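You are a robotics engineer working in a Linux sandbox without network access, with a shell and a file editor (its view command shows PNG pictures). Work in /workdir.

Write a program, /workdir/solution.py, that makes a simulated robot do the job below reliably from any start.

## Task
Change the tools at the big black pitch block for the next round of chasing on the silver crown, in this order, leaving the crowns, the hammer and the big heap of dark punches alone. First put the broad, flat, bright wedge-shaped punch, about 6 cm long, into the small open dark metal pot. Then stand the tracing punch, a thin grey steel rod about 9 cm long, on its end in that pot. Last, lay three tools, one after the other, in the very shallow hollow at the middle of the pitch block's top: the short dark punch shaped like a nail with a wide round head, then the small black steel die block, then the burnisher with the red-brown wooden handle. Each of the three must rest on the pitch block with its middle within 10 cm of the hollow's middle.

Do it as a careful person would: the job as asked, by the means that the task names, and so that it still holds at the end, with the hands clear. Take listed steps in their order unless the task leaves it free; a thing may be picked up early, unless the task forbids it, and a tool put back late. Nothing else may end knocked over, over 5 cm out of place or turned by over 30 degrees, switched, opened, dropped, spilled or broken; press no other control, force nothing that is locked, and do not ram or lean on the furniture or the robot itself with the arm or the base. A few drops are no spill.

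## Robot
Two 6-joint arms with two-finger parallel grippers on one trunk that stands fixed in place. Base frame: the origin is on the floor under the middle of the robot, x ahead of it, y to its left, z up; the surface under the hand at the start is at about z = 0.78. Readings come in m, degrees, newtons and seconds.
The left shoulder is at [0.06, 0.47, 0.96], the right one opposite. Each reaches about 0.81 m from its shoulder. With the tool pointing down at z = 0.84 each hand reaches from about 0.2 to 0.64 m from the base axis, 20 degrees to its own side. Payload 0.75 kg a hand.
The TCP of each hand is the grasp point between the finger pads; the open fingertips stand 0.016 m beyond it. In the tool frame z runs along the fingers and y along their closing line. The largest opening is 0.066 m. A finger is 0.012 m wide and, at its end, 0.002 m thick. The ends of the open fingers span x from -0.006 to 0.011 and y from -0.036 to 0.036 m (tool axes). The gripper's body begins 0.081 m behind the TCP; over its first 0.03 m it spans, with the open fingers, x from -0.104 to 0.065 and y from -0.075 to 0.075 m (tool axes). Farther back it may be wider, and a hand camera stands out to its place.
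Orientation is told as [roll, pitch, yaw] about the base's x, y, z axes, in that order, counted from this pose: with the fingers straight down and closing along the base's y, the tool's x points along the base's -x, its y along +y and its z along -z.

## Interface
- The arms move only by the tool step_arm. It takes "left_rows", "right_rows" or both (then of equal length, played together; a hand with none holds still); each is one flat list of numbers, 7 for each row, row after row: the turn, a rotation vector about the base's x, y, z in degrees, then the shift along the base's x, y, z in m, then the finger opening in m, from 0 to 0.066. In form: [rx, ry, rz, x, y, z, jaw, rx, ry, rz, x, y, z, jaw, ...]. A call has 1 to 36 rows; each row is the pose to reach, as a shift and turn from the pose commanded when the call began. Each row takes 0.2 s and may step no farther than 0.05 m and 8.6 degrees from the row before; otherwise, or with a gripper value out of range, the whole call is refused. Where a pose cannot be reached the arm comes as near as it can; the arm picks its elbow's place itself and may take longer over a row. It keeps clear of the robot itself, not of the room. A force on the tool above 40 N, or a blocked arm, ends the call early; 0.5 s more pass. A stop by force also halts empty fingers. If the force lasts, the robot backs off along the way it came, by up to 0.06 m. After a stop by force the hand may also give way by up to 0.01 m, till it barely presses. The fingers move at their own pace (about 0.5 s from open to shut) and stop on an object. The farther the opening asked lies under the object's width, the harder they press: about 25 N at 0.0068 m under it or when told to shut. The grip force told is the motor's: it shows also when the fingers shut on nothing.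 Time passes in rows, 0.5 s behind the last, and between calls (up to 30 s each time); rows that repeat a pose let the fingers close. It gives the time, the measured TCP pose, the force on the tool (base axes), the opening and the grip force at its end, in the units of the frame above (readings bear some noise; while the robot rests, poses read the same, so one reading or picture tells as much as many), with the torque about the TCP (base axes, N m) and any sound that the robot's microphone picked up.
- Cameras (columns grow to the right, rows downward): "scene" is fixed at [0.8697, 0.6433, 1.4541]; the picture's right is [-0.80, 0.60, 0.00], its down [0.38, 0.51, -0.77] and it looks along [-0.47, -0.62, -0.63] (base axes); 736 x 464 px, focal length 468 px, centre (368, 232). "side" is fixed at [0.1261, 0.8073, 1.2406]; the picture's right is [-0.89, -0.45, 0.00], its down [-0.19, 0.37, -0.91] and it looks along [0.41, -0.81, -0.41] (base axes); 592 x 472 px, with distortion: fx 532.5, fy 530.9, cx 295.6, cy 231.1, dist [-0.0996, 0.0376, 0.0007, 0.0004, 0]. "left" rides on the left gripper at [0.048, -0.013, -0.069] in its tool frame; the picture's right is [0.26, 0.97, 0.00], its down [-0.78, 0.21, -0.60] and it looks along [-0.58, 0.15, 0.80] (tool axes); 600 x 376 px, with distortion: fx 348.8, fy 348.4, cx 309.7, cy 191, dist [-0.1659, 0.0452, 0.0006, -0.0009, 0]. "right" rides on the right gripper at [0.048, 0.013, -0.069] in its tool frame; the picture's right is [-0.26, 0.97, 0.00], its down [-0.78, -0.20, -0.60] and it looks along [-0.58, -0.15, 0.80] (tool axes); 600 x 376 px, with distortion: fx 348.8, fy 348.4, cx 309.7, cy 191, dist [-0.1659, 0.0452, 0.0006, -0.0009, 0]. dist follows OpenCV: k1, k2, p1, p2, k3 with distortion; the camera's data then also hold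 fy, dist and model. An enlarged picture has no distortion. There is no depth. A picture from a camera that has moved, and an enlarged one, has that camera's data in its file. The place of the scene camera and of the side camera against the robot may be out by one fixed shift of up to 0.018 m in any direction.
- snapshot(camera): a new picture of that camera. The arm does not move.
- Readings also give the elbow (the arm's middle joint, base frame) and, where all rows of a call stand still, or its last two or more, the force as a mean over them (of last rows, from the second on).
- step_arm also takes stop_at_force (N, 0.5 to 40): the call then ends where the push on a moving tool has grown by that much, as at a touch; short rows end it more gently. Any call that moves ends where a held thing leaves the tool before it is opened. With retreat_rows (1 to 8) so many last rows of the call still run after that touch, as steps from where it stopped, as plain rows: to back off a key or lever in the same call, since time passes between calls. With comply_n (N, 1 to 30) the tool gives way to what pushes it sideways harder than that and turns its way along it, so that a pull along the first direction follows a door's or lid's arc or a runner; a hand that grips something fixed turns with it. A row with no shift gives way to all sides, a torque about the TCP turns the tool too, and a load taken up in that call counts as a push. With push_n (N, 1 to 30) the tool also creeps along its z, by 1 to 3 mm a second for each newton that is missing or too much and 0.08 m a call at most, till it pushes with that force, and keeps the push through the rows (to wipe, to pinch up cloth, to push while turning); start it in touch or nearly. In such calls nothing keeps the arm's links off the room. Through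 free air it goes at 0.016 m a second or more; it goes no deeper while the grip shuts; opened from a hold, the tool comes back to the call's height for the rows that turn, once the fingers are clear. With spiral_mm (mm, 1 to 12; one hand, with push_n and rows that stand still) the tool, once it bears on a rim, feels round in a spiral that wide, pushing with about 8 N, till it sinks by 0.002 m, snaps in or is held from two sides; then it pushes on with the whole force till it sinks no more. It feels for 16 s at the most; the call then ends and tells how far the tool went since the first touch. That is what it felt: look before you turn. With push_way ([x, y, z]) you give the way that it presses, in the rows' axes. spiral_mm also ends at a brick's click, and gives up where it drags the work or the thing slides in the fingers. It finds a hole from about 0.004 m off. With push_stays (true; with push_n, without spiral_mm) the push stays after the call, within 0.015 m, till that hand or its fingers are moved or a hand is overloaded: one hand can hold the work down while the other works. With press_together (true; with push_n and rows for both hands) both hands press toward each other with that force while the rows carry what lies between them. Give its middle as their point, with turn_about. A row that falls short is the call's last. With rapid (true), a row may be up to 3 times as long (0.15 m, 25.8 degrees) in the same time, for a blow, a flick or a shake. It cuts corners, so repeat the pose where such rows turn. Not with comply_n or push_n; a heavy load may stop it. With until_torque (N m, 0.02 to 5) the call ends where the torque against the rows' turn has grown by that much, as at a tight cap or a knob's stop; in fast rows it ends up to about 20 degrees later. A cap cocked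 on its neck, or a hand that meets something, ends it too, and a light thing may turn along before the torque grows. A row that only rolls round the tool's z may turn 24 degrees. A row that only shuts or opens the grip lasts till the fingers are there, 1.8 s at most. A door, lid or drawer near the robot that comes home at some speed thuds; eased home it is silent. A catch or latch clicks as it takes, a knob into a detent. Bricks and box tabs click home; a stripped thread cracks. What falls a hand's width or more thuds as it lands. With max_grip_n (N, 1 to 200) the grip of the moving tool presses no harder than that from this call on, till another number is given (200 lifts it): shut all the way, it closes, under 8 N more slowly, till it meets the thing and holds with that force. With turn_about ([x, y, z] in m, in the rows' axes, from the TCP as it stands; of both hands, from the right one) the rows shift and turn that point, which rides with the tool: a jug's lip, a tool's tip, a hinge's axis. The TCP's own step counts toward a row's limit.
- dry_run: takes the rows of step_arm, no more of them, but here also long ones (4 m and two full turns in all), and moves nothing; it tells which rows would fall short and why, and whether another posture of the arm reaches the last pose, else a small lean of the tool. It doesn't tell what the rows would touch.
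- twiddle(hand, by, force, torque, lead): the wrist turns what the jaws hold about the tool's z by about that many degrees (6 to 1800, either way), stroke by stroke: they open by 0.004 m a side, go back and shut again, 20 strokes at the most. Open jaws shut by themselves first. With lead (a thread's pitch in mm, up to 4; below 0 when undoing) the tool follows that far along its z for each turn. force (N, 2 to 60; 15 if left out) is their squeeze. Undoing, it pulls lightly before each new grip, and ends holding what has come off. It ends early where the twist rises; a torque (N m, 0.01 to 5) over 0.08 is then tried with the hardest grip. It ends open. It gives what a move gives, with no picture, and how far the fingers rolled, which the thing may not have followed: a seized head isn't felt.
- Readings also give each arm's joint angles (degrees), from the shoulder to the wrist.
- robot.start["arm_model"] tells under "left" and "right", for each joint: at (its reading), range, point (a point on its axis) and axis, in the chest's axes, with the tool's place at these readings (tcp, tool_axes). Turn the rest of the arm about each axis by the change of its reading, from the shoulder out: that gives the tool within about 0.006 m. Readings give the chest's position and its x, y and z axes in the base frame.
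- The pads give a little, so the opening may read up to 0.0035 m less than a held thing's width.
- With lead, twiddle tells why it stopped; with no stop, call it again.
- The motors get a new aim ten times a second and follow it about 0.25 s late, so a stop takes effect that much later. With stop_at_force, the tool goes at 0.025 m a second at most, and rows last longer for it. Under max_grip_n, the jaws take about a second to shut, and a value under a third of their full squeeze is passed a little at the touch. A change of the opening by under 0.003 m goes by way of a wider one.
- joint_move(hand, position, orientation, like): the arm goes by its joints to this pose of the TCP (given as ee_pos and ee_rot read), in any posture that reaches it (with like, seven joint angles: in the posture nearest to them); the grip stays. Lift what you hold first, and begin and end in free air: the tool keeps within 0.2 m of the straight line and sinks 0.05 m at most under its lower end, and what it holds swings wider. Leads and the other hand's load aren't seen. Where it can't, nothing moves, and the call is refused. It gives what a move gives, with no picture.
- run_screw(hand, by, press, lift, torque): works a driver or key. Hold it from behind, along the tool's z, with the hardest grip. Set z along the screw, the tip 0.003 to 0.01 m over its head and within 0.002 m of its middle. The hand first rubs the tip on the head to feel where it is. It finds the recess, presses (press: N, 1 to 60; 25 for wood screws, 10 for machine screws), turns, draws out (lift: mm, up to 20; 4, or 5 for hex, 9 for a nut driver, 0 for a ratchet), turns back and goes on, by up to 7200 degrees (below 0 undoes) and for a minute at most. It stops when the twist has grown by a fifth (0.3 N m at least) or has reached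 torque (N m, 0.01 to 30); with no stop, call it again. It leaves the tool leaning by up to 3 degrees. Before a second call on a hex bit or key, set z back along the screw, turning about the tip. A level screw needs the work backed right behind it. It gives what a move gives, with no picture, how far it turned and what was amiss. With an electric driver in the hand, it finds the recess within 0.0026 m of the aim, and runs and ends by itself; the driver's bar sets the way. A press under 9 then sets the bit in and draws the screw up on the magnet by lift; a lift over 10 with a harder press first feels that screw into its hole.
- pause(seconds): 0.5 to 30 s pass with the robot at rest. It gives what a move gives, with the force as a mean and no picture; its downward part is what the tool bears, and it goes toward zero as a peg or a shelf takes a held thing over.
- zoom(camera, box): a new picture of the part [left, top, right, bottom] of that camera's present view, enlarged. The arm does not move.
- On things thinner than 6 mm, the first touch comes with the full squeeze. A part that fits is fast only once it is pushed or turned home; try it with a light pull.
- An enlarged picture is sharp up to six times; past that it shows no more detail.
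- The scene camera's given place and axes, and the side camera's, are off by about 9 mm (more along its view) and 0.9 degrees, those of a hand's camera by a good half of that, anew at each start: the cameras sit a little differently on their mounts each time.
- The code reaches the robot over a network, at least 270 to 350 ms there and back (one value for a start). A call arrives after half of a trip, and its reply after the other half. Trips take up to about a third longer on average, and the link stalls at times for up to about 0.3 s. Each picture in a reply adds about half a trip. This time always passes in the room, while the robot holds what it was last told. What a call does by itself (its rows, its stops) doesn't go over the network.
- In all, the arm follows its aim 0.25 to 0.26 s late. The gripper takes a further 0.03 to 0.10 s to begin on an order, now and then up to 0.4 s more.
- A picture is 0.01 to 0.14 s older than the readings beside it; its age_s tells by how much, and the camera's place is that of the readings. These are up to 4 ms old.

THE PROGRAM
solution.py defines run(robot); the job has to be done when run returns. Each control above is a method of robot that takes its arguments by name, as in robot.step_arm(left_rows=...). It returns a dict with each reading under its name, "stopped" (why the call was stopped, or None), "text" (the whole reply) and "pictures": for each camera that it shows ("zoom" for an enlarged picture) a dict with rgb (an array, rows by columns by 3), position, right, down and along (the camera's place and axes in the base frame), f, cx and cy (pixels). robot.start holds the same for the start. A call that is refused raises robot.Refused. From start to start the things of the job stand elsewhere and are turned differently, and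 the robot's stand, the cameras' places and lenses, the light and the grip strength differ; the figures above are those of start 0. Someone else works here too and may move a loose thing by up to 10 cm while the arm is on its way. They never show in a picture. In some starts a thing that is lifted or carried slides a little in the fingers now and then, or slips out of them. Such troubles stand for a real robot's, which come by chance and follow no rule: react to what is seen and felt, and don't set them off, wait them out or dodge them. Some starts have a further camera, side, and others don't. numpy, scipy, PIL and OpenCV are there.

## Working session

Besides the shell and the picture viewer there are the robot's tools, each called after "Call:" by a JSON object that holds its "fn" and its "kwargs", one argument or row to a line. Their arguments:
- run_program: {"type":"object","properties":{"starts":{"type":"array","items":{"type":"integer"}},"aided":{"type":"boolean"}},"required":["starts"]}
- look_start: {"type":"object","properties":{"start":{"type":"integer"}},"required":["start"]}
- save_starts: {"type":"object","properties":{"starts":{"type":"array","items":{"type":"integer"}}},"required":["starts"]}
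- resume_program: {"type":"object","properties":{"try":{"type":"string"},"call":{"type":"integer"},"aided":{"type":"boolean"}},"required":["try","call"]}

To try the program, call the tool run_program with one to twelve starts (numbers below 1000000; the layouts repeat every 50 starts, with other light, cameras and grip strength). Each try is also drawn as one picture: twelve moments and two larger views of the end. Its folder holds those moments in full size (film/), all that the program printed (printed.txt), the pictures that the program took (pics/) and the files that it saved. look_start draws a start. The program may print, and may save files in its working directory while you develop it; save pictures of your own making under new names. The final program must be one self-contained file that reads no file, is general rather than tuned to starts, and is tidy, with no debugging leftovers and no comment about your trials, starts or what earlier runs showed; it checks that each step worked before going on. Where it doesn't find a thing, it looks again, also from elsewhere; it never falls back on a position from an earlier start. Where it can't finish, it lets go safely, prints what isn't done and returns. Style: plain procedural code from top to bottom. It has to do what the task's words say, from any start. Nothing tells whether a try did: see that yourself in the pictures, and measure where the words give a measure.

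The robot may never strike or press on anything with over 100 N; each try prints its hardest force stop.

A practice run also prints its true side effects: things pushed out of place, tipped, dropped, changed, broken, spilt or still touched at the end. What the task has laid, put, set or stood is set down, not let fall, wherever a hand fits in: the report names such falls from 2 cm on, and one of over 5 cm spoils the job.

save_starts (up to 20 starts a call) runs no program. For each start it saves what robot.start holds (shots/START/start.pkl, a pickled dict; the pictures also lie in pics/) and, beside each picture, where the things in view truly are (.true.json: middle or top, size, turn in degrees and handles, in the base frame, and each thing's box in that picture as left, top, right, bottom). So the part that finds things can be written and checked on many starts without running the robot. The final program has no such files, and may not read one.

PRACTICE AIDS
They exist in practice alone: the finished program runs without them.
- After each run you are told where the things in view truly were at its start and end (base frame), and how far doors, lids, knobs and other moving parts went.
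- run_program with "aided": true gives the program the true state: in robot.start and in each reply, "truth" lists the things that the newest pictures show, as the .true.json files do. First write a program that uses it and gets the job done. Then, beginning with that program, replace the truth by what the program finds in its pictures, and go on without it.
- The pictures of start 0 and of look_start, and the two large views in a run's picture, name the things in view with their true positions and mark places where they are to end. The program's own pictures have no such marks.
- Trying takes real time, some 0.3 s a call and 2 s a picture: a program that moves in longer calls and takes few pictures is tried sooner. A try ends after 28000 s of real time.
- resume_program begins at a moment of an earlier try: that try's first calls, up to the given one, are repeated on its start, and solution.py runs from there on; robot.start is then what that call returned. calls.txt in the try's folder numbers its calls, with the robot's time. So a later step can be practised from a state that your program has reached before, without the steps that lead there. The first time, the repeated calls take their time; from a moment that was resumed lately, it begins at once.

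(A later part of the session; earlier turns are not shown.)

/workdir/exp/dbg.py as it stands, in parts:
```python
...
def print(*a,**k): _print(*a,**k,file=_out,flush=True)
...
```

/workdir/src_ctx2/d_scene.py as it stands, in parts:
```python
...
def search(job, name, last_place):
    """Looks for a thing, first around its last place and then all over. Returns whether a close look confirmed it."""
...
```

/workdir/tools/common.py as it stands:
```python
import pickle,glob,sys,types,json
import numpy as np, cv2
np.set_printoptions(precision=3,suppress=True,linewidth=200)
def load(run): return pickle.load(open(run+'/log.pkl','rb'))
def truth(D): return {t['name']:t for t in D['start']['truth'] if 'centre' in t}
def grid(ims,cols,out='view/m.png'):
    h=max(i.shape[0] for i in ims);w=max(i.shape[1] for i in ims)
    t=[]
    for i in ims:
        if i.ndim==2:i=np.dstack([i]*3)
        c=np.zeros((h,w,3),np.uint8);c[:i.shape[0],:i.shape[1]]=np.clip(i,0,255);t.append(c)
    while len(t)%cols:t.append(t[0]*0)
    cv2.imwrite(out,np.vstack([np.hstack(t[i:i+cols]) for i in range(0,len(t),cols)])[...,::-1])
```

```bash
cd /workdir && cat > tools/fd.py <<'EOF'
import sys,re;sys.path.insert(0,'tools')
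from common import *
NAMES={'pot':'punch pot','broad punch':'broad punch','tracing punch':'tracing punch','nail punch':'doming punch','die block':'steel die block','burnisher':'burnisher'}
# every feel_down of some runs: z progress and Fz per step, the last one being the easing off
for run in sys.argv[1:]:
    D=load(run);R={l['n']:l['r'] for l in D['log'] if l['kind']=='step_arm'}
    L=open(run+'/trace.txt').read().split('\n');prev=0
    for i,l in enumerate(L):
        m=re.match(r'# *(\d+) t',l)
        if not m: continue
        n=int(m[1])
        if 'feel_down' in l:
            aim=np.array(re.search(r'aim \[(.*?)\]',l)[1].split(),float);miss=np.array(re.search(r'miss \[(.*?)\]',l)[1].split(),float)
            h=min(('left','right'),key=lambda h:np.linalg.norm(np.array(R[n][h+'_ee_pos'])*1000-aim))
            ks=[k for k in range(prev+1,n+1) if k in R];ks=ks if 'held' in l else ks[1:]
            z=np.array([R[k][h+'_ee_pos'][2] for k in ks])*1000;f=[R[k][h+'_ft_force'][2] for k in ks]
            reach=np.hypot(aim[0]-60,abs(aim[1]-(470 if h=='left' else -470)))
            print(run[-2:],'%3d'%n,'put ' if 'held' in l else 'pick','r%.0f z%.0f miss%5.1f'%(reach,aim[2],miss[2]),'|',' '.join('%.1f/%.0f'%(-a,b) for a,b in zip(np.diff(z),f[1:])))
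        prev=n
EOF
python tools/fd.py runs/018_start6{0,1,2,3,4,5,6,7,8,9} | sort -k3,3 -k5,5 | cut -c1-200
```

```text
60 119 pick r391 z796 miss  1.5 | 2.4/6 2.8/7 2.4/5 2.7/6 1.5/9 -0.0/13 -0.0/2
61 116 pick r482 z796 miss  0.9 | 2.1/5 3.1/5 2.5/5 3.7/4 0.5/8 0.2/13 -0.1/4
61 189 pick r465 z796 miss -0.4 | 3.7/5 2.5/6 2.3/5 3.4/5 2.0/7 0.2/11 -0.0/13 -0.0/3
62 123 pick r397 z796 miss  0.9 | 2.5/6 2.5/7 2.2/7 2.8/6 2.5/6 1.4/8 0.1/12 -0.3/-0
62 195 pick r419 z796 miss -2.5 | 2.5/6 2.7/5 1.8/6 2.8/5 2.8/6 2.2/6 1.3/9 0.1/15 0.1/-1
63 118 pick r408 z796 miss  2.3 | 3.5/5 1.5/5 2.7/5 2.2/5 0.9/9 0.1/14 -0.1/1
63 193 pick r461 z796 miss  1.9 | 3.1/5 2.8/5 2.4/6 2.9/5 1.0/11 0.1/15 -0.9/2
64 119 pick r470 z796 miss  1.7 | 1.9/6 2.5/6 2.4/4 2.4/4 0.4/8 0.1/12 -0.3/1
62 157 pick r304 z797 miss  1.9 | 3.0/6 2.6/5 2.1/6 2.6/5 2.1/8 0.3/14 -0.3/2
66 117 pick r504 z797 miss  3.0 | 3.0/4 1.6/5 3.8/5 0.1/10 0.1/13 -0.0/4
66 151 pick r360 z797 miss  3.1 | 2.3/6 2.6/7 2.1/6 2.4/7 0.1/14 -0.0/4
66 184 pick r503 z797 miss -1.5 | 3.1/6 2.6/6 2.8/6 2.4/5 2.9/4 1.2/8 0.1/11 -0.0/14 -0.1/1
67 156 pick r346 z797 miss  1.1 | 2.6/6 1.8/6 3.9/4 2.8/5 0.2/14 0.1/4
68 155 pick r418 z797 miss  1.7 | 2.2/5 2.5/5 3.4/5 1.5/5 0.2/12 -0.1/2
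60 154 pick r362 z798 miss  2.0 | 1.5/5 3.0/6 3.2/6 2.4/6 1.9/7 0.1/14 -0.0/3
61 152 pick r381 z798 miss  1.3 | 3.2/6 2.0/6 2.6/6 2.6/5 1.4/9 0.2/14 -0.1/1
63 156 pick r367 z798 miss  2.5 | 2.4/4 1.6/5 2.6/5 2.7/6 0.1/11 -0.0/2
64 153 pick r358 z798 miss  2.1 | 1.5/6 3.7/7 3.4/4 1.1/8 0.2/11 0.5/15 -0.3/5
64 189 pick r478 z798 miss  1.8 | 2.5/5 2.4/6 1.9/6 4.2/6 2.2/6 1.2/10 -0.0/12 -1.1/1
65 122 pick r484 z798 miss  1.4 | 3.5/3 2.4/4 2.8/4 2.2/5 1.4/5 3.2/6 0.8/8 0.1/13 -0.0/1
65 157 pick r286 z798 miss  2.0 | 3.7/6 2.7/6 2.8/6 2.3/5 1.0/9 0.1/14 -0.3/2
65 193 pick r454 z798 miss  0.8 | 3.4/6 1.5/5 3.6/5 3.2/6 1.0/7 0.1/9 0.1/15 -0.0/4
67 121 pick r409 z798 miss  0.1 | 2.6/5 1.9/6 3.4/4 1.5/5 2.6/7 -0.0/12 0.1/2
67 194 pick r585 z798 miss  6.4 | 1.8/5 3.9/5 1.6/5 2.2/6 1.9/8 -0.0/8 0.1/10 -0.0/14 -6.8/1
68 121 pick r510 z798 miss  1.0 | 3.0/5 2.5/6 2.3/5 3.1/6 0.5/8 -0.0/11 0.1/17 -0.0/2
69 119 pick r408 z798 miss  2.0 | 2.8/6 2.3/6 2.7/6 1.7/5 2.2/10 0.2/16 -0.2/1
68 193 pick r525 z799 miss -0.1 | 1.9/5 2.5/4 2.0/5 3.3/4 0.5/6 -0.0/9 0.1/13 -0.0/1
61  87 pick r604 z867 miss  0.7 | 3.1/5 2.5/6 2.5/6 2.5/4 2.2/7 -0.0/8 0.1/8 -0.1/11 -0.0/-1
63  87 pick r646 z867 miss  2.6 | 3.8/5 1.4/4 1.9/5 2.0/6 -0.0/8 0.1/9 -0.0/-2
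65  88 pick r569 z867 miss  2.5 | 1.6/6 3.2/5 2.6/6 3.7/6 0.2/7 0.2/8 -0.2/10 -0.0/-0
68  90 pick r641 z867 miss  1.7 | 2.1/5 2.6/6 2.4/5 2.6/6 0.1/6 -0.0/7 0.1/9 -0.0/-2
61  56 pick r555 z868 miss  1.3 | 2.9/6 2.3/6 3.4/6 1.8/6 1.4/8 0.2/9 -0.0/11 -0.1/2
63  56 pick r590 z868 miss  2.0 | 3.4/5 2.2/6 1.9/6 2.7/6 0.1/10 -0.1/9 0.1/12 -0.0/0
65  56 pick r526 z868 miss  1.2 | 3.6/5 2.2/5 3.2/5 2.5/5 0.6/6 -0.0/9 0.1/12 -0.0/-3
68  56 pick r598 z868 miss  2.0 | 2.7/6 2.9/6 2.5/5 1.8/5 0.7/6 -0.0/8 0.2/12 -0.2/-3
60  89 pick r605 z869 miss  1.0 | 3.6/5 1.8/5 2.7/5 2.5/5 1.4/6 0.1/8 0.2/9 -0.1/-0
62  56 pick r519 z869 miss  0.9 | 3.0/6 2.5/6 2.5/6 3.7/4 1.0/8 -0.1/9 0.1/13 -0.1/1
62  89 pick r576 z869 miss  1.3 | 2.2/6 2.7/5 1.9/6 3.0/5 2.3/6 0.1/8 -0.1/10 0.1/11 -0.1/-0
64  88 pick r600 z869 miss  1.7 | 3.3/6 2.3/5 2.1/4 2.2/6 1.4/6 0.2/8 -0.0/9 -0.1/-1
67  57 pick r592 z869 miss -0.8 | 2.6/3 0.6/5 2.1/6 2.4/4 2.4/6 1.1/7 0.1/8 -0.1/11 0.1/-2
67  89 pick r649 z869 miss  0.2 | 2.7/5 1.8/5 2.9/6 4.1/10 -0.2/9 -0.0/9 0.3/10 0.1/1
69  88 pick r604 z869 miss  3.0 | 2.6/5 2.5/4 3.8/5 1.8/5 0.2/7 0.1/7 -0.3/10 -0.2/-3
60  57 pick r555 z870 miss  0.5 | 2.5/6 1.4/6 2.1/5 3.6/5 2.3/6 0.1/10 -0.1/12 0.1/13 -0.1/-2
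64  57 pick r549 z870 miss  1.0 | 2.0/6 2.9/6 4.0/5 1.0/5 2.0/9 0.2/10 -0.0/10 0.3/12 -0.3/-1
69  56 pick r554 z870 miss  2.2 | 3.7/5 1.7/5 2.4/5 2.5/6 0.3/8 0.1/9 -0.0/11 -0.2/1
66  55 pick r592 z871 miss  1.5 | 1.9/5 2.4/6 2.8/6 3.1/5 0.9/8 0.1/12 -0.5/-2
66  87 pick r649 z871 miss  2.5 | 3.1/5 3.6/4 2.8/5 1.3/6 0.1/7 0.1/9 -0.0/9 -0.2/-1
60  71 put  r664 z841 miss  3.1 | 2.0/5 3.1/5 1.8/5 1.6/5 0.1/6 0.5/8 0.3/10 -0.0/-1
63  70 put  r632 z841 miss  1.4 | 3.7/3 1.4/5 2.0/4 3.0/4 0.9/6 0.2/8 0.2/9 -0.0/-1
64  70 put  r587 z841 miss  4.2 | 2.4/5 2.8/5 3.0/5 1.0/7 0.3/8 0.1/7 -0.3/-2
67  71 put  r462 z841 miss  2.5 | 1.5/4 3.1/6 3.1/4 1.7/4 0.1/8 0.3/9 0.1/12 -0.2/-0
69  70 put  r505 z841 miss  1.6 | 2.1/6 3.4/5 1.8/5 3.8/6 1.7/4 1.0/7 0.3/11 -0.7/-1
61  68 put  r695 z842 miss  6.7 | 3.5/5 1.8/5 0.7/6 0.1/6 -0.0/8 -0.2/-2
65  70 put  r675 z842 miss  3.3 | 1.2/4 2.3/5 3.7/4 0.9/5 0.3/5 0.1/7 0.4/8 -0.4/-1
66  69 put  r579 z842 miss  3.3 | 2.7/5 2.6/5 2.3/6 1.5/6 0.4/8 0.2/8 0.2/10 -0.1/0
68  72 put  r730 z842 miss -0.4 | 2.6/6 5.1/4 1.7/5 2.5/4 0.8/5 0.6/6 -0.0/8 0.1/-1
62  70 put  r634 z843 miss  3.9 | 1.7/4 2.3/5 1.8/5 2.6/5 0.2/7 0.2/7 0.2/8 -0.8/0
66 101 put  r544 z857 miss  3.4 | 2.0/5 2.4/5 4.3/5 0.4/6 0.1/8 0.4/10 0.2/12 -0.2/1
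63 101 put  r596 z858 miss  2.8 | 2.3/6 2.8/6 1.9/5 2.6/3 1.7/7 0.1/8 0.1/10 -0.1/-1
64 102 put  r552 z858 miss  4.5 | 2.5/6 3.4/5 2.2/5 2.5/5 0.5/8 0.2/9 0.2/11 -0.9/-0
65 103 put  r633 z858 miss  2.1 | 2.3/5 1.8/6 3.7/5 1.3/5 1.5/4 1.4/7 0.1/8 0.1/8 -0.5/-0
69 102 put  r466 z858 miss  2.4 | 3.1/6 3.3/4 2.2/7 3.5/5 0.5/7 0.2/8 0.4/10 -0.3/-2
60 102 put  r629 z859 miss  4.0 | 3.0/6 2.5/5 3.0/5 0.2/6 0.4/6 0.1/8 -0.1/0
61 203 put  r632 z859 miss 12.4 | 1.8/6 2.3/6 4.3/4 1.3/4 1.4/6 0.4/9 1.9/9 0.5/12 0.1/12 -0.6/0
62 105 put  r595 z859 miss  4.0 | 2.4/4 1.2/5 3.8/4 1.9/6 0.2/7 0.3/9 0.2/10 -0.4/-2
62 213 put  r628 z859 miss  3.5 | 2.6/4 2.5/5 2.4/6 1.5/6 2.3/6 3.6/6 1.1/6 2.1/8 2.2/6 1.3/6 -0.0/9 0.3/12 0.2/0
67 104 put  r460 z859 miss  4.9 | 2.7/5 1.7/6 2.5/7 0.3/8 -0.0/9 0.1/12 -0.0/-1
68 103 put  r690 z859 miss  3.8 | 3.0/5 2.6/4 1.8/5 1.9/5 0.1/7 -0.2/8 -0.0/-2
60 137 put  r643 z860 miss  0.3 | 2.2/6 2.3/6 2.6/6 4.7/6 1.0/4 1.7/6 3.9/3 1.7/6 2.2/6 2.1/7 1.7/6 0.3/10 0.1/12 -0.3/-4
61  99 put  r654 z860 miss  7.9 | 2.3/5 1.6/6 1.1/6 0.3/7 0.2/9 -0.5/-2
61 135 put  r642 z860 miss -0.5 | 1.2/6 3.3/6 2.1/6 2.7/6 2.8/6 3.5/6 2.9/5 2.1/5 4.2/2 1.1/5 1.0/10 -0.0/12 -0.1/11 -0.1/13 -0.1/-3
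62 140 put  r609 z860 miss  6.2 | 3.2/4 2.2/6 2.1/4 2.5/5 3.1/4 4.8/4 0.3/5 1.6/6 3.1/5 2.7/11 -0.0/8 -0.1/14 -6.1/-1
66 198 put  r603 z860 miss 16.9 | 1.0/5 3.4/5 2.6/4 1.4/6 2.5/6 0.8/8 0.3/8 1.4/9 0.4/15 -1.9/0
63 140 put  r646 z861 miss -1.3 | 4.7/3 2.1/7 1.5/6 2.2/6 2.4/6 2.6/7 2.4/5 2.1/5 3.0/5 2.3/6 2.6/5 3.5/4 1.5/8 0.2/9 -0.0/11 -0.0/9 -0.9/0
63 205 put  r600 z861 miss 11.7 | 4.0/3 1.0/5 3.1/3 2.1/6 3.3/8 0.6/8 1.0/12 -0.2/-3
65 205 put  r673 z861 miss 12.5 | 3.1/3 1.6/3 1.9/4 1.3/6 2.3/8 0.7/6 -0.1/7 0.5/-3
67 174 put  r699 z861 miss -1.9 | 3.5/3 3.2/3 0.9/4 3.0/4 0.7/4 2.2/6 2.8/6 6.8/1 2.1/3 0.5/4 0.8/7 0.1/10 -0.0/10 -0.0/2
61 170 put  r671 z862 miss -1.6 | 2.1/4 0.8/5 1.5/5 0.3/6 2.5/5 4.8/4 0.3/6 2.2/5 2.3/5 2.5/4 2.1/6 0.1/6 0.2/7 -0.1/-0
64 198 put  r645 z862 miss 23.7 | 1.6/-1 0.6/-1 -0.2/-0 -0.2/-1 -1.6/-4
65 140 put  r628 z862 miss  0.6 | 1.8/6 3.5/5 2.7/7 5.3/3 1.0/5 3.1/6 0.4/6 2.0/6 2.4/6 2.6/6 1.9/8 -0.0/10 0.3/13 -0.2/4
67 140 put  r660 z862 miss -2.6 | 3.8/5 2.1/5 1.9/5 6.4/1 1.2/6 2.0/6 2.1/5 1.6/5 2.1/6 3.5/5 1.3/7 0.2/7 1.2/8 -0.0/9 0.1/2
68 139 put  r669 z862 miss -1.8 | 2.3/6 2.9/5 4.5/2 1.0/5 2.1/6 4.1/3 1.2/5 1.8/6 3.3/5 2.4/5 1.1/8 -0.2/8 0.5/12 -0.1/2
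68 174 put  r696 z862 miss -2.6 | 2.4/5 2.3/6 2.9/5 2.8/5 3.7/4 2.7/6 1.2/4 1.8/5 5.3/4 0.1/4 2.3/5 0.2/6 0.4/9 -0.1/8 -0.0/-3
68 202 put  r655 z862 miss 30.1 | -1.5/-4 -1.0/-2 -0.5/-3 -0.1/-2
69 134 put  r633 z862 miss  9.1 | 2.9/1 1.7/0 1.8/-0 0.4/1 2.8/-0 -0.0/1 2.4/-0 1.9/0 2.4/0 -0.2/1 1.0/-2
60 172 put  r673 z863 miss -0.0 | 2.5/7 2.3/6 3.3/5 1.6/7 2.6/6 2.2/6 2.3/5 2.9/6 5.5/4 0.7/6 0.3/7 0.1/8 -0.2/8 -0.1/2
62 175 put  r635 z863 miss  1.7 | 2.3/4 2.7/5 3.0/5 2.3/5 2.3/7 2.0/5 3.2/5 3.4/4 1.1/4 2.0/5 1.9/8 -0.1/9 0.1/8 -1.8/-3
63 175 put  r698 z863 miss -1.9 | 4.8/4 1.0/6 2.7/6 2.4/6 1.9/5 2.8/6 2.4/6 5.5/4 0.3/5 2.7/4 1.6/5 0.1/7 0.2/10 -0.1/8 -0.0/1
64 170 put  r671 z863 miss  1.4 | 2.8/6 2.2/6 1.9/6 5.2/5 4.3/3 0.2/4 1.2/4 2.6/6 1.8/5 2.3/5 -0.1/9 -0.0/9 -0.4/2
65 174 put  r638 z863 miss -0.4 | 3.5/3 1.2/6 2.2/6 3.1/6 2.9/7 1.8/6 4.4/3 2.4/4 2.4/4 1.4/5 1.5/6 0.4/12 -0.2/1
66 164 put  r702 z863 miss 12.5 | 0.5/-0 -0.6/-1 2.9/-0 1.4/0 0.9/-1 1.8/0 1.1/-1 0.5/1 5.3/0
64 136 put  r615 z864 miss -1.9 | 2.1/6 1.4/5 4.8/5 0.4/6 4.7/1 3.5/2 0.9/4 1.6/6 4.1/5 2.2/4 1.7/8 0.6/12 -0.4/3
66 135 put  r655 z866 miss -1.1 | 3.3/4 1.7/6 1.3/6 3.4/6 4.4/6 1.1/4 5.2/2 1.1/4 1.0/6 4.5/4 0.3/7 0.1/10 0.3/13 -0.2/-1
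67 211 put  r605 z867 miss 16.7 | 1.4/1 2.0/-2 1.5/-0 0.4/1 0.8/2 -0.2/0 -1.3/-4
```

```bash
cd /workdir && ls && wc -l src/*.py && cat src/a_motion.py
```

```text
R.pkl
exp
obs.pkl
pics
runs
shots
solution.py
src
src_ctx2
start0
tools
view
  172 src/a_motion.py
  317 src/b_vision.py
  134 src/c_plan.py
  175 src/d_scene.py
  257 src/e_job.py
 1055 total
"""Changes the chasing tools at the pitch block: two punches into the pot, three tools into the hollow."""
from types import SimpleNamespace

import cv2
import numpy as np
from scipy import ndimage
from scipy.optimize import least_squares, minimize
from scipy.spatial import cKDTree
from scipy.spatial.transform import Rotation

UP = np.array([0.0, 0.0, 1.0])
TOOL_DOWN = np.diag([-1.0, 1.0, -1.0])
TOOL_AHEAD = np.array([[0.0, 0.0, 1.0], [0.0, 1.0, 0.0], [-1.0, 0.0, 0.0]])
JOINT_LOW = np.array([-120.0, 12.0, 16.0, -125.0, 14.0, -168.0])
JOINT_HIGH = np.array([120.0, 150.0, 150.0, 125.0, 119.0, 168.0])
JAW_OPEN = 0.066
FINGERTIP = np.array([0.0025, 0.0, 0.016])


# ---------------------------------------------------------------- arms

def turn(names, *degrees):
    """Rotation matrices for turns about the named axes, each about the axis as turned so far."""
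    result = np.eye(3)
    for name, angle in zip(names, degrees):
        i = "xyz".index(name)
        j, k = (i + 1) % 3, (i + 2) % 3
        cos, sin = np.cos(np.radians(angle)), np.sin(np.radians(angle))
        step = np.zeros(np.shape(angle) + (3, 3))
        step[..., i, i], step[..., j, j], step[..., k, k], step[..., k, j], step[..., j, k] = 1, cos, cos, sin, -sin
        result = result @ step
    return result


def turned(axes, vectors):
    return (axes @ np.asarray(vectors)[..., None])[..., 0]


def back(axes):
    return np.swapaxes(axes, -1, -2)


def length(vectors):
    return np.linalg.norm(vectors, axis=-1)


def combinations(*choices):
    return [grid.ravel() for grid in np.meshgrid(*choices, indexing="ij")]


def tool_axes(heading, tilt, roll=0.0):
    """Fingers tilted from straight down toward a heading, then rolled about themselves."""
    return turn("zyz", heading, -np.asarray(tilt), roll) @ TOOL_DOWN


def forward(arm, q):
    """TCP and tool axes for the angles q = (heading, upper arm's rise, elbow's bend, forearm roll, wrist pitch, roll)."""
    upper = turn("zy", q[..., 0], -q[..., 1])
    fore = upper @ turn("y", q[..., 2])
    axes = fore @ turn("xyx", q[..., 3], q[..., 4], q[..., 5]) @ TOOL_AHEAD
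    return arm.shoulder + arm.links[0] * upper[..., 0] + arm.links[1] * fore[..., 0] + arm.links[2] * axes[..., 2], axes


def inverse(arm, pos, axes):
    """The angles that reach these poses with the elbow up and the wrist bent down."""
    upper, fore, hand = arm.links
    wrist = pos - hand * axes[..., 2] - arm.shoulder
    span = length(wrist)
    heading = np.degrees(np.arctan2(wrist[..., 1], wrist[..., 0]))
    bend = np.arccos(np.clip((span ** 2 - upper ** 2 - fore ** 2) / (2 * upper * fore), -1, 1))
    rise = np.degrees(np.arcsin(wrist[..., 2] / span) + np.arctan2(fore * np.sin(bend), upper + fore * np.cos(bend)))
    bend = np.degrees(bend)
    m = back(turn("zy", heading, bend - rise)) @ axes @ TOOL_AHEAD.T
    wrist_angles = np.degrees([np.arctan2(m[..., 1, 0], -m[..., 2, 0]), np.arccos(np.clip(m[..., 0, 0], -1, 1)),
                               np.arctan2(m[..., 0, 1], m[..., 0, 2])])
    return np.stack([heading, rise, bend, *wrist_angles], -1)


def joint_margin(q):
    return np.minimum(q - JOINT_LOW, JOINT_HIGH - q).min(-1)


def make_arm(robot, name):
    """An arm's state. Its errors are six joint offsets, then the turn and the shift of its camera; calibrate finds them."""
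    model, pic = robot.start["arm_model"][name], robot.start["pictures"][name]
    shoulder, elbow, wrist = (np.array(model["point"][i]) for i in (1, 3, 5))
    arm = SimpleNamespace(robot=robot, name=name, side=1 if name == "left" else -1, shoulder=shoulder + robot.start["chest position"],
                          links=length([elbow - shoulder, wrist - elbow, model["tcp"] - wrist]), errors=np.zeros(12),
                          jaw=JAW_OPEN, held=None)
    read_arm(arm, robot.start)
    arm.camera_axes = arm.axes.T @ np.array([pic["right"], pic["down"], pic["along"]]).T
    arm.camera_told = arm.axes.T @ (pic["position"] - arm.pos)
    arm.camera_pos = arm.camera_told
    command_present_pose(arm)
    return arm


def read_arm(arm, reply):
    axes = turn("zyx", *reply[arm.name + "_ee_rot"][::-1]) @ TOOL_DOWN
    arm.told = inverse(arm, np.array(reply[arm.name + "_ee_pos"]), axes)
    arm.width = reply[arm.name + "_grip_width"]
    arm.push = reply[arm.name + "_ft_force"][2]
    correct_arm(arm)


def correct_arm(arm):
    arm.q = arm.told + arm.errors[:6]
    arm.pos, arm.axes = forward(arm, arm.q)


def command_present_pose(arm):
    """Rows count from the pose last commanded, so that pose has to be a known one."""
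    arm.sent = arm.told.copy()
    pos, axes = forward(arm, arm.sent)
    angles = Rotation.from_matrix(axes @ TOOL_DOWN).as_euler("xyz", degrees=True)
    read_arm(arm, arm.robot.joint_move(hand=arm.name, position=pos.tolist(), orientation=angles.tolist()))


def send(arm, aims, jaw):
    """Plays joint aims as rows. Returns whether all of them ran."""
    for first in range(0, len(aims), 36):
        part = aims[first:first + 36]
        (pos, axes), (from_pos, from_axes) = forward(arm, part), forward(arm, arm.sent)
        spin = Rotation.from_matrix(axes @ from_axes.T).as_rotvec(degrees=True)
        rows = np.c_[spin, pos - from_pos, np.full(len(pos), jaw)]
        reply = arm.robot.step_arm(**{arm.name + "_rows": rows.ravel().tolist()})
        read_arm(arm, reply)
        arm.jaw, arm.sent = jaw, part[-1]
        if reply["stopped"] or any("out of reach" in key for key in reply):
            print("The %s arm stopped: %s" % (arm.name, reply["stopped"] or "out of reach"))
            command_present_pose(arm)
            return False
    return True


def friction_lead(arm, q, way):
    """How far each joint's aim must lie ahead of it for it to move the given way, in degrees."""
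    reach = length((forward(arm, q)[0] - arm.shoulder)[:2])
    return np.where(way > 0, [0.14, 0.05 + 4.3 * reach, 0.0, 0.15, 0.3, 0.15], [-0.14, reach - 0.4, -0.75, -0.25, -0.45, -0.15])


def follow(arm, path, jaw=None, step=0.035):
    """Runs through joint angles in rows of at most one step, making up for the joints' friction."""
    aims, at = [arm.sent], arm.q
    for q in path:
        moving = np.abs(q - at) > 0.1
        aims.append(np.where(moving, q - arm.errors[:6] + friction_lead(arm, q, q - at), aims[-1]))
        at = np.where(moving, q, at)
    aims = np.array(aims)
    pos, axes = forward(arm, aims)
    spin = np.degrees(Rotation.from_matrix(axes[1:] @ back(axes[:-1])).magnitude())
    cost = np.max([length(np.diff(pos, axis=0)) / step, spin / 7.0, np.abs(np.diff(aims, axis=0)).max(1) / 9.0], 0)
    time = np.r_[0, np.cumsum(cost + 1e-6)]
    ticks = np.linspace(0, time[-1], int(time[-1]) + 2)[1:]
    rows = np.array([np.interp(ticks, time, aims[:, j]) for j in range(6)]).T
    return send(arm, np.r_[rows, rows[-1:]], arm.jaw if jaw is None else jaw)


def go_straight(arm, pos, axes, jaw=None, step=0.02):
    share = np.linspace(0, 1, 11)[1:, None]
    spin = Rotation.from_matrix(axes @ arm.axes.T).as_rotvec()
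    path = inverse(arm, arm.pos + share * (pos - arm.pos), Rotation.from_rotvec(share * spin).as_matrix() @ arm.axes)
    return follow(arm, np.clip(path, JOINT_LOW - 4, JOINT_HIGH + 4), jaw, step)


def set_jaw(arm, jaw):
    return send(arm, np.array([arm.sent] * 4), jaw)


def relax(arm):
    """Aims every joint at the middle of its friction, so that the hand stays where it is when its load changes."""
    send(arm, (arm.told + (friction_lead(arm, arm.q, np.ones(6)) + friction_lead(arm, arm.q, -np.ones(6))) / 2)[None], arm.jaw)
```

```bash
cd /workdir && cat src/b_vision.py
```

```text
# ---------------------------------------------------------------- shapes

BENCH = 0.78
HOLLOW = 0.843
BLOCK_TOP = 0.851
POT_RADIUS, POT_HEIGHT, POT_DEPTH = 0.031, 0.055, 0.051
ROUND = [(1, 0.2), (0.85, 0.57), (0.57, 0.85), (0.2, 1)]
SQUARE = [(1, 0.65), (0.75, 1)]
BLOCK_RADII = np.array([201, 200, 196, 194, 196, 200, 206, 215, 226, 240, 259, 274, 270, 254, 245, 243, 246, 254, 262,
                        274, 290, 304, 308, 301, 290, 276, 264, 238, 208, 196, 199, 207, 207, 206, 205, 204, 201]) / 1000
BLOCK_INSETS, BLOCK_LEVELS = np.array([0, 0.0005, 0.005, 0.016, 0.034, 0.06]), np.array([BENCH, 0.803, 0.815, 0.83, 0.841, BLOCK_TOP])


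def loft(sections, corners, droop=0.0):
    """A lying tool's surface as rings of points, from (place along it, half width, half height) in mm; its tip is at +x."""
    ring = np.array([(a * y, b * z) for y, z in corners for a in (-1, 1) for b in (-1, 1)])
    rings = np.array([np.c_[np.full(len(ring), x), ring * (w, h)] for x, w, h in sections]) / 1000
    return rings @ turn("y", droop).T


def pot_rings():
    """The pot's outside about the middle of its rim."""
    rim = turn("z", np.arange(0, 360, 10))[:, :, 0] * (POT_RADIUS + 0.002)
    return np.array([rim, rim - POT_HEIGHT * UP])


def block_rings():
    """The pitch block as upright sections that run outward from the middle of its hollow."""
    radii = np.c_[BLOCK_RADII[:, None] - BLOCK_INSETS, np.zeros(len(BLOCK_RADII))]
    spokes = turn("z", np.linspace(0, 360, len(BLOCK_RADII)))[:, None, :, 0]
    return spokes * radii[..., None] + np.r_[BLOCK_LEVELS, HOLLOW][:, None] * UP


SHAPES = {
    "pot": pot_rings(),
    "broad punch": loft([(-31, 6, 2.5), (-29, 9.5, 4.5), (-27, 7.5, 3), (-3, 6.8, 3), (12, 8.6, 2), (31, 9.3, 0.7)], SQUARE, 2),
    "tracing punch": loft([(-40, 3, 2.5), (-38, 5.3, 4.5), (-35, 4, 3), (15, 3.9, 3), (40, 3, 1)], SQUARE, 2),
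    "nail punch": loft([(-14.5, 2, 2), (-12.8, 5.5, 5.5), (-10.5, 7.6, 7.6), (-7.5, 3.5, 3.5), (5, 3.5, 3.5), (14.5, 1.7, 1.7)], ROUND, 12),
    "die block": loft([(-11.5, 8.3, 6.8), (-10.3, 9.5, 8), (10.3, 9.5, 8), (11.5, 8.3, 6.8)], SQUARE),
    "burnisher": loft([(-78.5, 5, 5), (-73, 10, 10), (-48, 10, 10), (2, 7, 7)], ROUND, 3),
}
# Weights of the logarithms of red, green and blue that tell a thing from the pitch.
TINTS = {"broad punch": (-8, 18, -10), "tracing punch": (-8, 18, -10), "nail punch": (3, 7, -10), "die block": (4, 8, -12),
         "burnisher": (2.5, -2.5, 0)}


def placed(rings, pose):
    """Points of a shape at pose = (x, y, z, yaw); the pose of a leaning punch also tells how steeply its tip points down."""
    return rings @ turn("zy", *pose[3:]).T + pose[:3]


def inside_block(block, points):
    """How far points lie inside the block's outline, seen from above; below zero outside it."""
    offset = points[..., :2] - block[:2]
    angle = np.degrees(np.arctan2(offset[..., 1], offset[..., 0])) - block[3]
    return np.interp(angle % 360, np.linspace(0, 360, len(BLOCK_RADII)), BLOCK_RADII) - length(offset)


def in_hollow(block, points):
    return (np.abs((points[..., :2] - block[:2]) @ turn("z", block[3])[:2, :2]) < (0.045, 0.085)).all(-1)


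def ground(block, points):
    """The height of the bench or the block under points."""
    if block is None:
        return np.full(points.shape[:-1], BENCH)
    return np.where(in_hollow(block, points), HOLLOW, np.interp(inside_block(block, points), BLOCK_INSETS, BLOCK_LEVELS))


# ---------------------------------------------------------------- pictures

def take_view(arm):
    return make_view(arm, arm.robot.snapshot(camera=arm.name)["pictures"][arm.name])


def make_view(arm, pic):
    """A hand camera's picture with the joint readings that go with it."""
    axes = np.array([pic["right"], pic["down"], pic["along"]]).T @ arm.camera_axes.T
    view = SimpleNamespace(arm=arm, told=inverse(arm, pic["position"] - axes @ arm.camera_told, axes), jaw=arm.width,
                           rgb=pic["rgb"].astype(np.float32), dist=np.array(pic["dist"]) * [1, 1, 0, 0, 0],
                           matrix=np.array([[pic["f"], 0, pic["cx"] - 0.5], [0, pic["fy"], pic["cy"] - 0.5], [0, 0, 1]]))
    correct_view(view)
    return view


def camera_pose(arm, told, errors):
    pos, axes = forward(arm, told + errors[:6])
    return pos + axes @ (arm.camera_pos + errors[9:] / 1000), axes @ turn("xyz", *errors[6:9]) @ arm.camera_axes


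def correct_view(view):
    """Brings a view's camera pose up to date with the calibration, and masks the fingers out."""
    view.pos, view.axes = camera_pose(view.arm, view.told, view.arm.errors)
    pos, axes = forward(view.arm, view.told + view.arm.errors[:6])
    hidden = sum(fill(project(view, pos + finger_rings(view.jaw, side) @ axes.T), view.rgb.shape[:2]) for side in (-1, 1))
    view.clear = 1 - cv2.dilate((hidden > 0).astype(np.float32), disc(6))


def finger_rings(jaw, side):
    return FINGERTIP + np.array([[(x * (0.005 + 0.25 * b), side * (jaw / 2 + y * (0.002 + 0.45 * b)), -b) for x in (-1, 1) for y in (0, 1)]
                                 for b in np.arange(0, 0.075, 0.01)])


def project(view, points):
    """Pixels of points; those behind or far beside the camera land outside the picture."""
    local = (points - view.pos) @ view.axes
    flat = np.clip(local[..., :2] / np.maximum(local[..., 2:], 1e-6), -3, 3)
    r2 = np.minimum((flat ** 2).sum(-1, keepdims=True), 2.0)
    return flat * (1 + view.dist[0] * r2 + view.dist[1] * r2 ** 2) * np.diag(view.matrix)[:2] + view.matrix[:2, 2]


def onto(view, points, z):
    """Where the camera's lines of sight through these points meet a level plane."""
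    return view.pos[:2] + (points[..., :2] - view.pos[:2]) * (z - view.pos[2]) / (points[..., 2:] - view.pos[2])


def sample(view, image, points, beyond=0.0):
    return cv2.remap(image, project(view, points).astype(np.float32), None, cv2.INTER_LINEAR, borderValue=beyond)


def level_grid(centre, half, z, cell):
    steps = np.arange(-half, half, cell)
    return np.stack(np.broadcast_arrays(centre[0] + steps, centre[1] + steps[:, None], z), -1)


def disc(radius):
    size = 2 * max(int(round(radius)), 1) + 1
    return cv2.getStructuringElement(cv2.MORPH_ELLIPSE, (size, size))


def fill(rings, size):
    """The silhouette of a shape whose rings are given in pixels."""
    fine = (np.clip(rings, -3000, 3000) * 2 + 0.5) * 16
    canvas = np.zeros(np.multiply(size, 2), np.uint8)
    for pair in np.concatenate([fine[:-1], fine[1:]], 1).astype(np.int32):
        cv2.fillConvexPoly(canvas, cv2.convexHull(pair), 255, cv2.LINE_8, 4)
    return cv2.resize(canvas, tuple(size[::-1]), interpolation=cv2.INTER_AREA).astype(np.float32) / 255


def lightness(view):
    """Brightness as a share of the bench's."""
    grey = view.rgb.mean(-1)
    return grey / max(float(np.percentile(grey, 95)), 140.0)


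def cue(view, name, on_block):
    """How much each pixel looks like the thing: the tint of its steel or wood, or plain darkness against the bench."""
    if on_block or name == "burnisher":
        return np.log(view.rgb + 8) @ np.float32(TINTS[name])
    grey = view.rgb.mean(-1) + 8
    return -np.log(np.maximum(grey, 0.3 * cv2.GaussianBlur(cv2.dilate(grey, np.ones((41, 41))), (0, 0), 10))) / 0.7


def bare(block, view, on_block):
    """Which pixels show the block's top, or else may show the bench."""
    if block is None:
        return view.clear > 0.99
    covered = fill(project(view, placed(block_rings(), block)), view.clear.shape)
    return view.clear * (cv2.erode(covered, disc(6)) if on_block else 1 - cv2.dilate(covered, disc(4))) > 0.99


def likeness(shape, image):
    """The correlation of a silhouette with a cue, lessened where the cue's contrast is faint."""
    if len(shape) < 20:
        return 0.0
    shape, image = shape - shape.mean(), image - image.mean()
    return float(shape @ image / (np.sqrt((shape @ shape) * (image @ image + 0.012 * len(image))) + 1e-9))


def fit_silhouette(view, image, shape_at, start, steps, cost=lambda values: 0.0):
    """Varies the values that place a shape till it covers the cue best.

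    The result tells the likeness, the values, the share of the shape's place that is in sight, and the likeness
    over wider surroundings, which is low where the match is only a piece of something larger.
    """
    points = shape_at(start)
    band = min(0.005 * view.matrix[0, 0] / length(points.mean((0, 1)) - view.pos), 12)
    pixels = project(view, points).reshape(-1, 2)
    low = np.clip(pixels.min(0) - 3 * band - 4, -40, 700).astype(int)
    size = (np.clip(pixels.max(0) + 3 * band + 4, -39, 701).astype(int) - low)[::-1]
    image = cv2.warpAffine(image, np.c_[np.eye(2), -low], tuple(size[::-1].tolist()), flags=cv2.INTER_NEAREST, borderValue=np.nan)
    clear = np.isfinite(image)
    draw = lambda values: fill(project(view, shape_at(values)) - low, size)
    around = lambda shape, width: cv2.dilate(shape, disc(width)) > 0.5
    near = around(draw(start), band) & clear
    result = minimize(lambda values: cost(values) - likeness(draw(values)[near], image[near]), start, method="Nelder-Mead",
                      options=dict(initial_simplex=np.r_[[start], start + steps], maxfev=25 * len(start), xatol=1, fatol=4e-4))
    shape = draw(result.x)
    wide = around(shape, 2.5 * band) & clear
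    return SimpleNamespace(score=-result.fun, pose=result.x, seen=clear[around(shape, band / 2)].sum() / max(around(shape, band / 2).sum(), 1),
                           alone=likeness(shape[wide], image[wide]), view=view)


def likely_poses(view, image, rings, grid, count):
    """The best matches of a lying shape's silhouette on a level grid, over all yaws."""
    plan = sample(view, image, grid, np.nan)
    weight = (np.isfinite(plan) & (length(grid - view.pos) < 0.6)).astype(np.float32)
    if weight.sum() < 50:
        return []
    plan, cell, middle = np.nan_to_num(plan - np.nanmean(plan)) * weight, grid[0, 1, 0] - grid[0, 0, 0], np.median(grid[weight > 0], 0)
    offset = (rings[..., 0].max() + rings[..., 0].min()) / 2 * np.array([1, 0, 0])
    best, yaws = np.zeros_like(plan), np.zeros_like(plan)
    for yaw in np.arange(0, 180, min(0.8 / np.ptp(rings[..., 0]), 30)):
        outline = (onto(view, placed(rings - offset, np.r_[middle, yaw]), middle[2]) - middle[:2]) / cell
        half = int(min(np.abs(outline).max(), 70) + 0.005 / cell) + 1
        shape = fill(outline + half, (2 * half + 1,) * 2)
        near = cv2.dilate((shape > 0.3).astype(np.float32), disc(0.005 / cell))
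        count_near, count_in, sum_near, sum_in, squares = (
            cv2.filter2D(a, -1, b, borderType=cv2.BORDER_CONSTANT) + 1e-3
            for a, b in ((weight, near), (weight, shape), (plan, near), (plan, shape), (plan * plan, near)))
        spread = (count_in - count_in ** 2 / count_near) * (squares - sum_near ** 2 / count_near + 0.012 * count_near)
        score = (sum_in - count_in * sum_near / count_near) / np.sqrt(np.maximum(spread, 1e-3))
        score = np.where((count_in > 0.7 * shape.sum()) & (count_near > 0.6 * near.sum()), score * (count_near / near.sum()) ** 0.5, 0)
        yaws, best = np.where(score > best, yaw, yaws), np.maximum(score, best)
    peaks = np.argwhere((best == ndimage.maximum_filter(best, int(0.8 * np.ptp(rings[..., 0]) / cell))) & (best > 0.35))
    peaks = sorted(map(tuple, peaks), key=lambda peak: -best[peak])[:count]
    return [[np.r_[grid[peak] - turn("z", yaw) @ offset, yaw] for yaw in (yaws[peak], yaws[peak] + 180)] for peak in peaks]


def fit_lying(view, image, name, starts):
    """Fits a lying thing from the better of some starting poses."""
    rings, z = SHAPES[name], starts[0][2]

    def refine(pose):
        steps = np.array([[0.002, 0, 0, 0], [0, 0.002, 0, 0], [*(pose[:3] - view.pos) * 0.03, 0], [0, 0, 0, 0.25 / np.ptp(rings[..., 0])]])
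        return fit_silhouette(view, image, lambda p: placed(rings, p), pose, steps, lambda p: (max(abs(p[2] - z) - 0.014, 0) / 0.03) ** 2)

    return refine(max(map(refine, starts), key=lambda match: match.score).pose)


def fit_rim(view, middle):
    """Fits the inner edge of the pot's rim. Returns the share of it that was found, and its middle."""
    spokes = turn("z", np.arange(0, 360, 4))[:, :, 0]
    light = cv2.GaussianBlur(np.log(view.rgb.mean(-1) + 10), (0, 0), 0.6)
    z = middle[2]
    for reach in (0.006, 0.004, 0.003):
        points = middle + spokes[:, None] * (POT_RADIUS + np.arange(-reach, reach, 0.0002))[:, None]
        rise = ndimage.gaussian_filter1d(sample(view, light, points), 1.5, axis=1, order=1, mode="nearest")
        first = np.argmax((rise > 0.55 * rise.max(1, keepdims=True)) & (rise >= np.roll(rise, -1, 1)), 1)
        seen = (sample(view, view.clear, points).min(1) > 0.99) & (rise.max(1) > 0.012)
        if seen.sum() < 15:
            return 0.0, middle
        edge = points[np.arange(len(spokes)), first][seen]
        misses = lambda m: length(onto(view, edge, m[2]) - m[:2]) - POT_RADIUS
        middle = least_squares(lambda m: np.r_[misses(m), (m[2] - z) * 0.02], middle, loss="cauchy", f_scale=0.0004).x
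    return np.sum(np.abs(misses(middle)) < 0.0009) / len(spokes), middle


def detect(block, view, name, on_block, centre, half):
    """The matches of a thing within a square of the bench or of the block's top."""
    rings, wide = SHAPES[name], half > 0.08
    z = (BLOCK_TOP if on_block else BENCH) - rings[..., 2].min()
    grid = level_grid(centre, half + 0.6 * np.ptp(rings[..., 0]), z, 0.002 if wide else 0.0012)
    image = np.where(bare(block, view, on_block), cue(view, name, on_block), np.float32("nan"))
    matches = []
    for starts in likely_poses(view, image, rings, grid, 4 if wide else 2):
        if name == "die block":
            starts[1][3] -= 90
        match = fit_lying(view, image, name, starts[:1] if name == "pot" else starts)
        if name == "pot" and match.score > 0.5:
            match.alone, match.pose[:3] = fit_rim(view, match.pose[:3])
        matches.append(match)
    return matches


def find_fingertips(arm, views):
    """Places the camera against the fingertips, which are the pixels that stay dark in all of the open hand's views."""
    grey = np.max([view.rgb.mean(-1) for view in views], 0)
    pixels = np.stack(np.indices(grey.shape)[::-1], -1).reshape(-1, 1, 2).astype(np.float32)
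    flat = cv2.undistortPoints(pixels, views[0].matrix, views[0].dist).reshape(grey.shape + (2,))
    sight = np.dstack([flat, np.ones_like(grey)]) @ arm.camera_axes.T
    sight /= sight[..., 2:]
    labels, _ = ndimage.label(grey < 0.55 * np.percentile(grey, 85))
    tips = []
    for side, corner in ((-1, labels[-100:, :100]), (1, labels[-100:, -100:])):
        finger = sight[labels == np.bincount(corner.ravel(), minlength=2)[1:].argmax() + 1]
        tips.append(finger[np.argmax(finger[:, 0] - 0.5 * side * finger[:, 1])])
    found = FINGERTIP + (0.005, 0, 0) - np.mean(tips, 0) * views[0].jaw / max(tips[1][1] - tips[0][1], 0.01)
    if length(found - arm.camera_told) < 0.014:
        arm.camera_pos = found
    for view in views:
        correct_view(view)


def find_block(views, block=None):
    """Fits the block's outline to the dark parts of the views. Returns the middle of its hollow and its yaw as a pose."""
    darks = [np.tanh((0.55 - lightness(view)) * 8) for view in views]
    if block is None:
        grid, around = level_grid((0.55, 0), 0.6, 0.81, 0.006), level_grid((0, 0), 0.363, 0.81, 0.006)
        weights = [sample(view, view.clear, grid) / length(grid - view.pos) ** 4 for view in views]
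        plan = sum(sample(view, dark, grid) * w for view, dark, w in zip(views, darks, weights)) / (sum(weights) + 2)
        matches = []
        for yaw in range(0, 360, 6):
            inside = inside_block(np.array([0, 0, 0, yaw]), around)
            score = cv2.filter2D(plan, -1, np.sign(inside) * (np.abs(inside) < 0.03), borderType=cv2.BORDER_CONSTANT)
            matches.append((score.max(), *grid.reshape(-1, 3)[score.argmax(), :2], 0, yaw))
        block = np.array(max(matches)[1:])
    rings = block_rings()
    for band in (12, 6):
        draw = lambda view, pose: fill(project(view, placed(rings, pose)) / 2, np.array(view.clear.shape) // 2)
        edges = [(cv2.morphologyEx(draw(view, block), cv2.MORPH_GRADIENT, disc(band)) > 0.5) & (view.clear[::2, ::2] > 0) for view in views]
        misfit = lambda p: -sum(draw(view, np.insert(p, 2, 0))[edge] @ dark[::2, ::2][edge] for view, edge, dark in zip(views, edges, darks))
        start = np.delete(block, 2)
        block = np.insert(minimize(misfit, start, method="Nelder-Mead", options=dict(
            initial_simplex=np.r_[[start], start + np.diag([0.006, 0.006, 2])], maxfev=60)).x, 2, 0)
    return block


def find_specks(block, views):
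    """Points of the small bright things that lie in and around the hollow."""
    grid = level_grid(block, 0.1, HOLLOW, 0.001)
    shine = [cv2.dilate(cv2.morphologyEx(sample(view, np.log(view.rgb[..., :2].mean(-1) + 20), grid), cv2.MORPH_TOPHAT, disc(5)), disc(3))
             for view in views]
    shine = np.ma.masked_array(shine, [sample(view, view.clear, grid) < 0.99 for view in views])
    return grid[(np.ma.median(shine, 0).filled(0) > 0.58) & in_hollow(block, grid)][::8]
```

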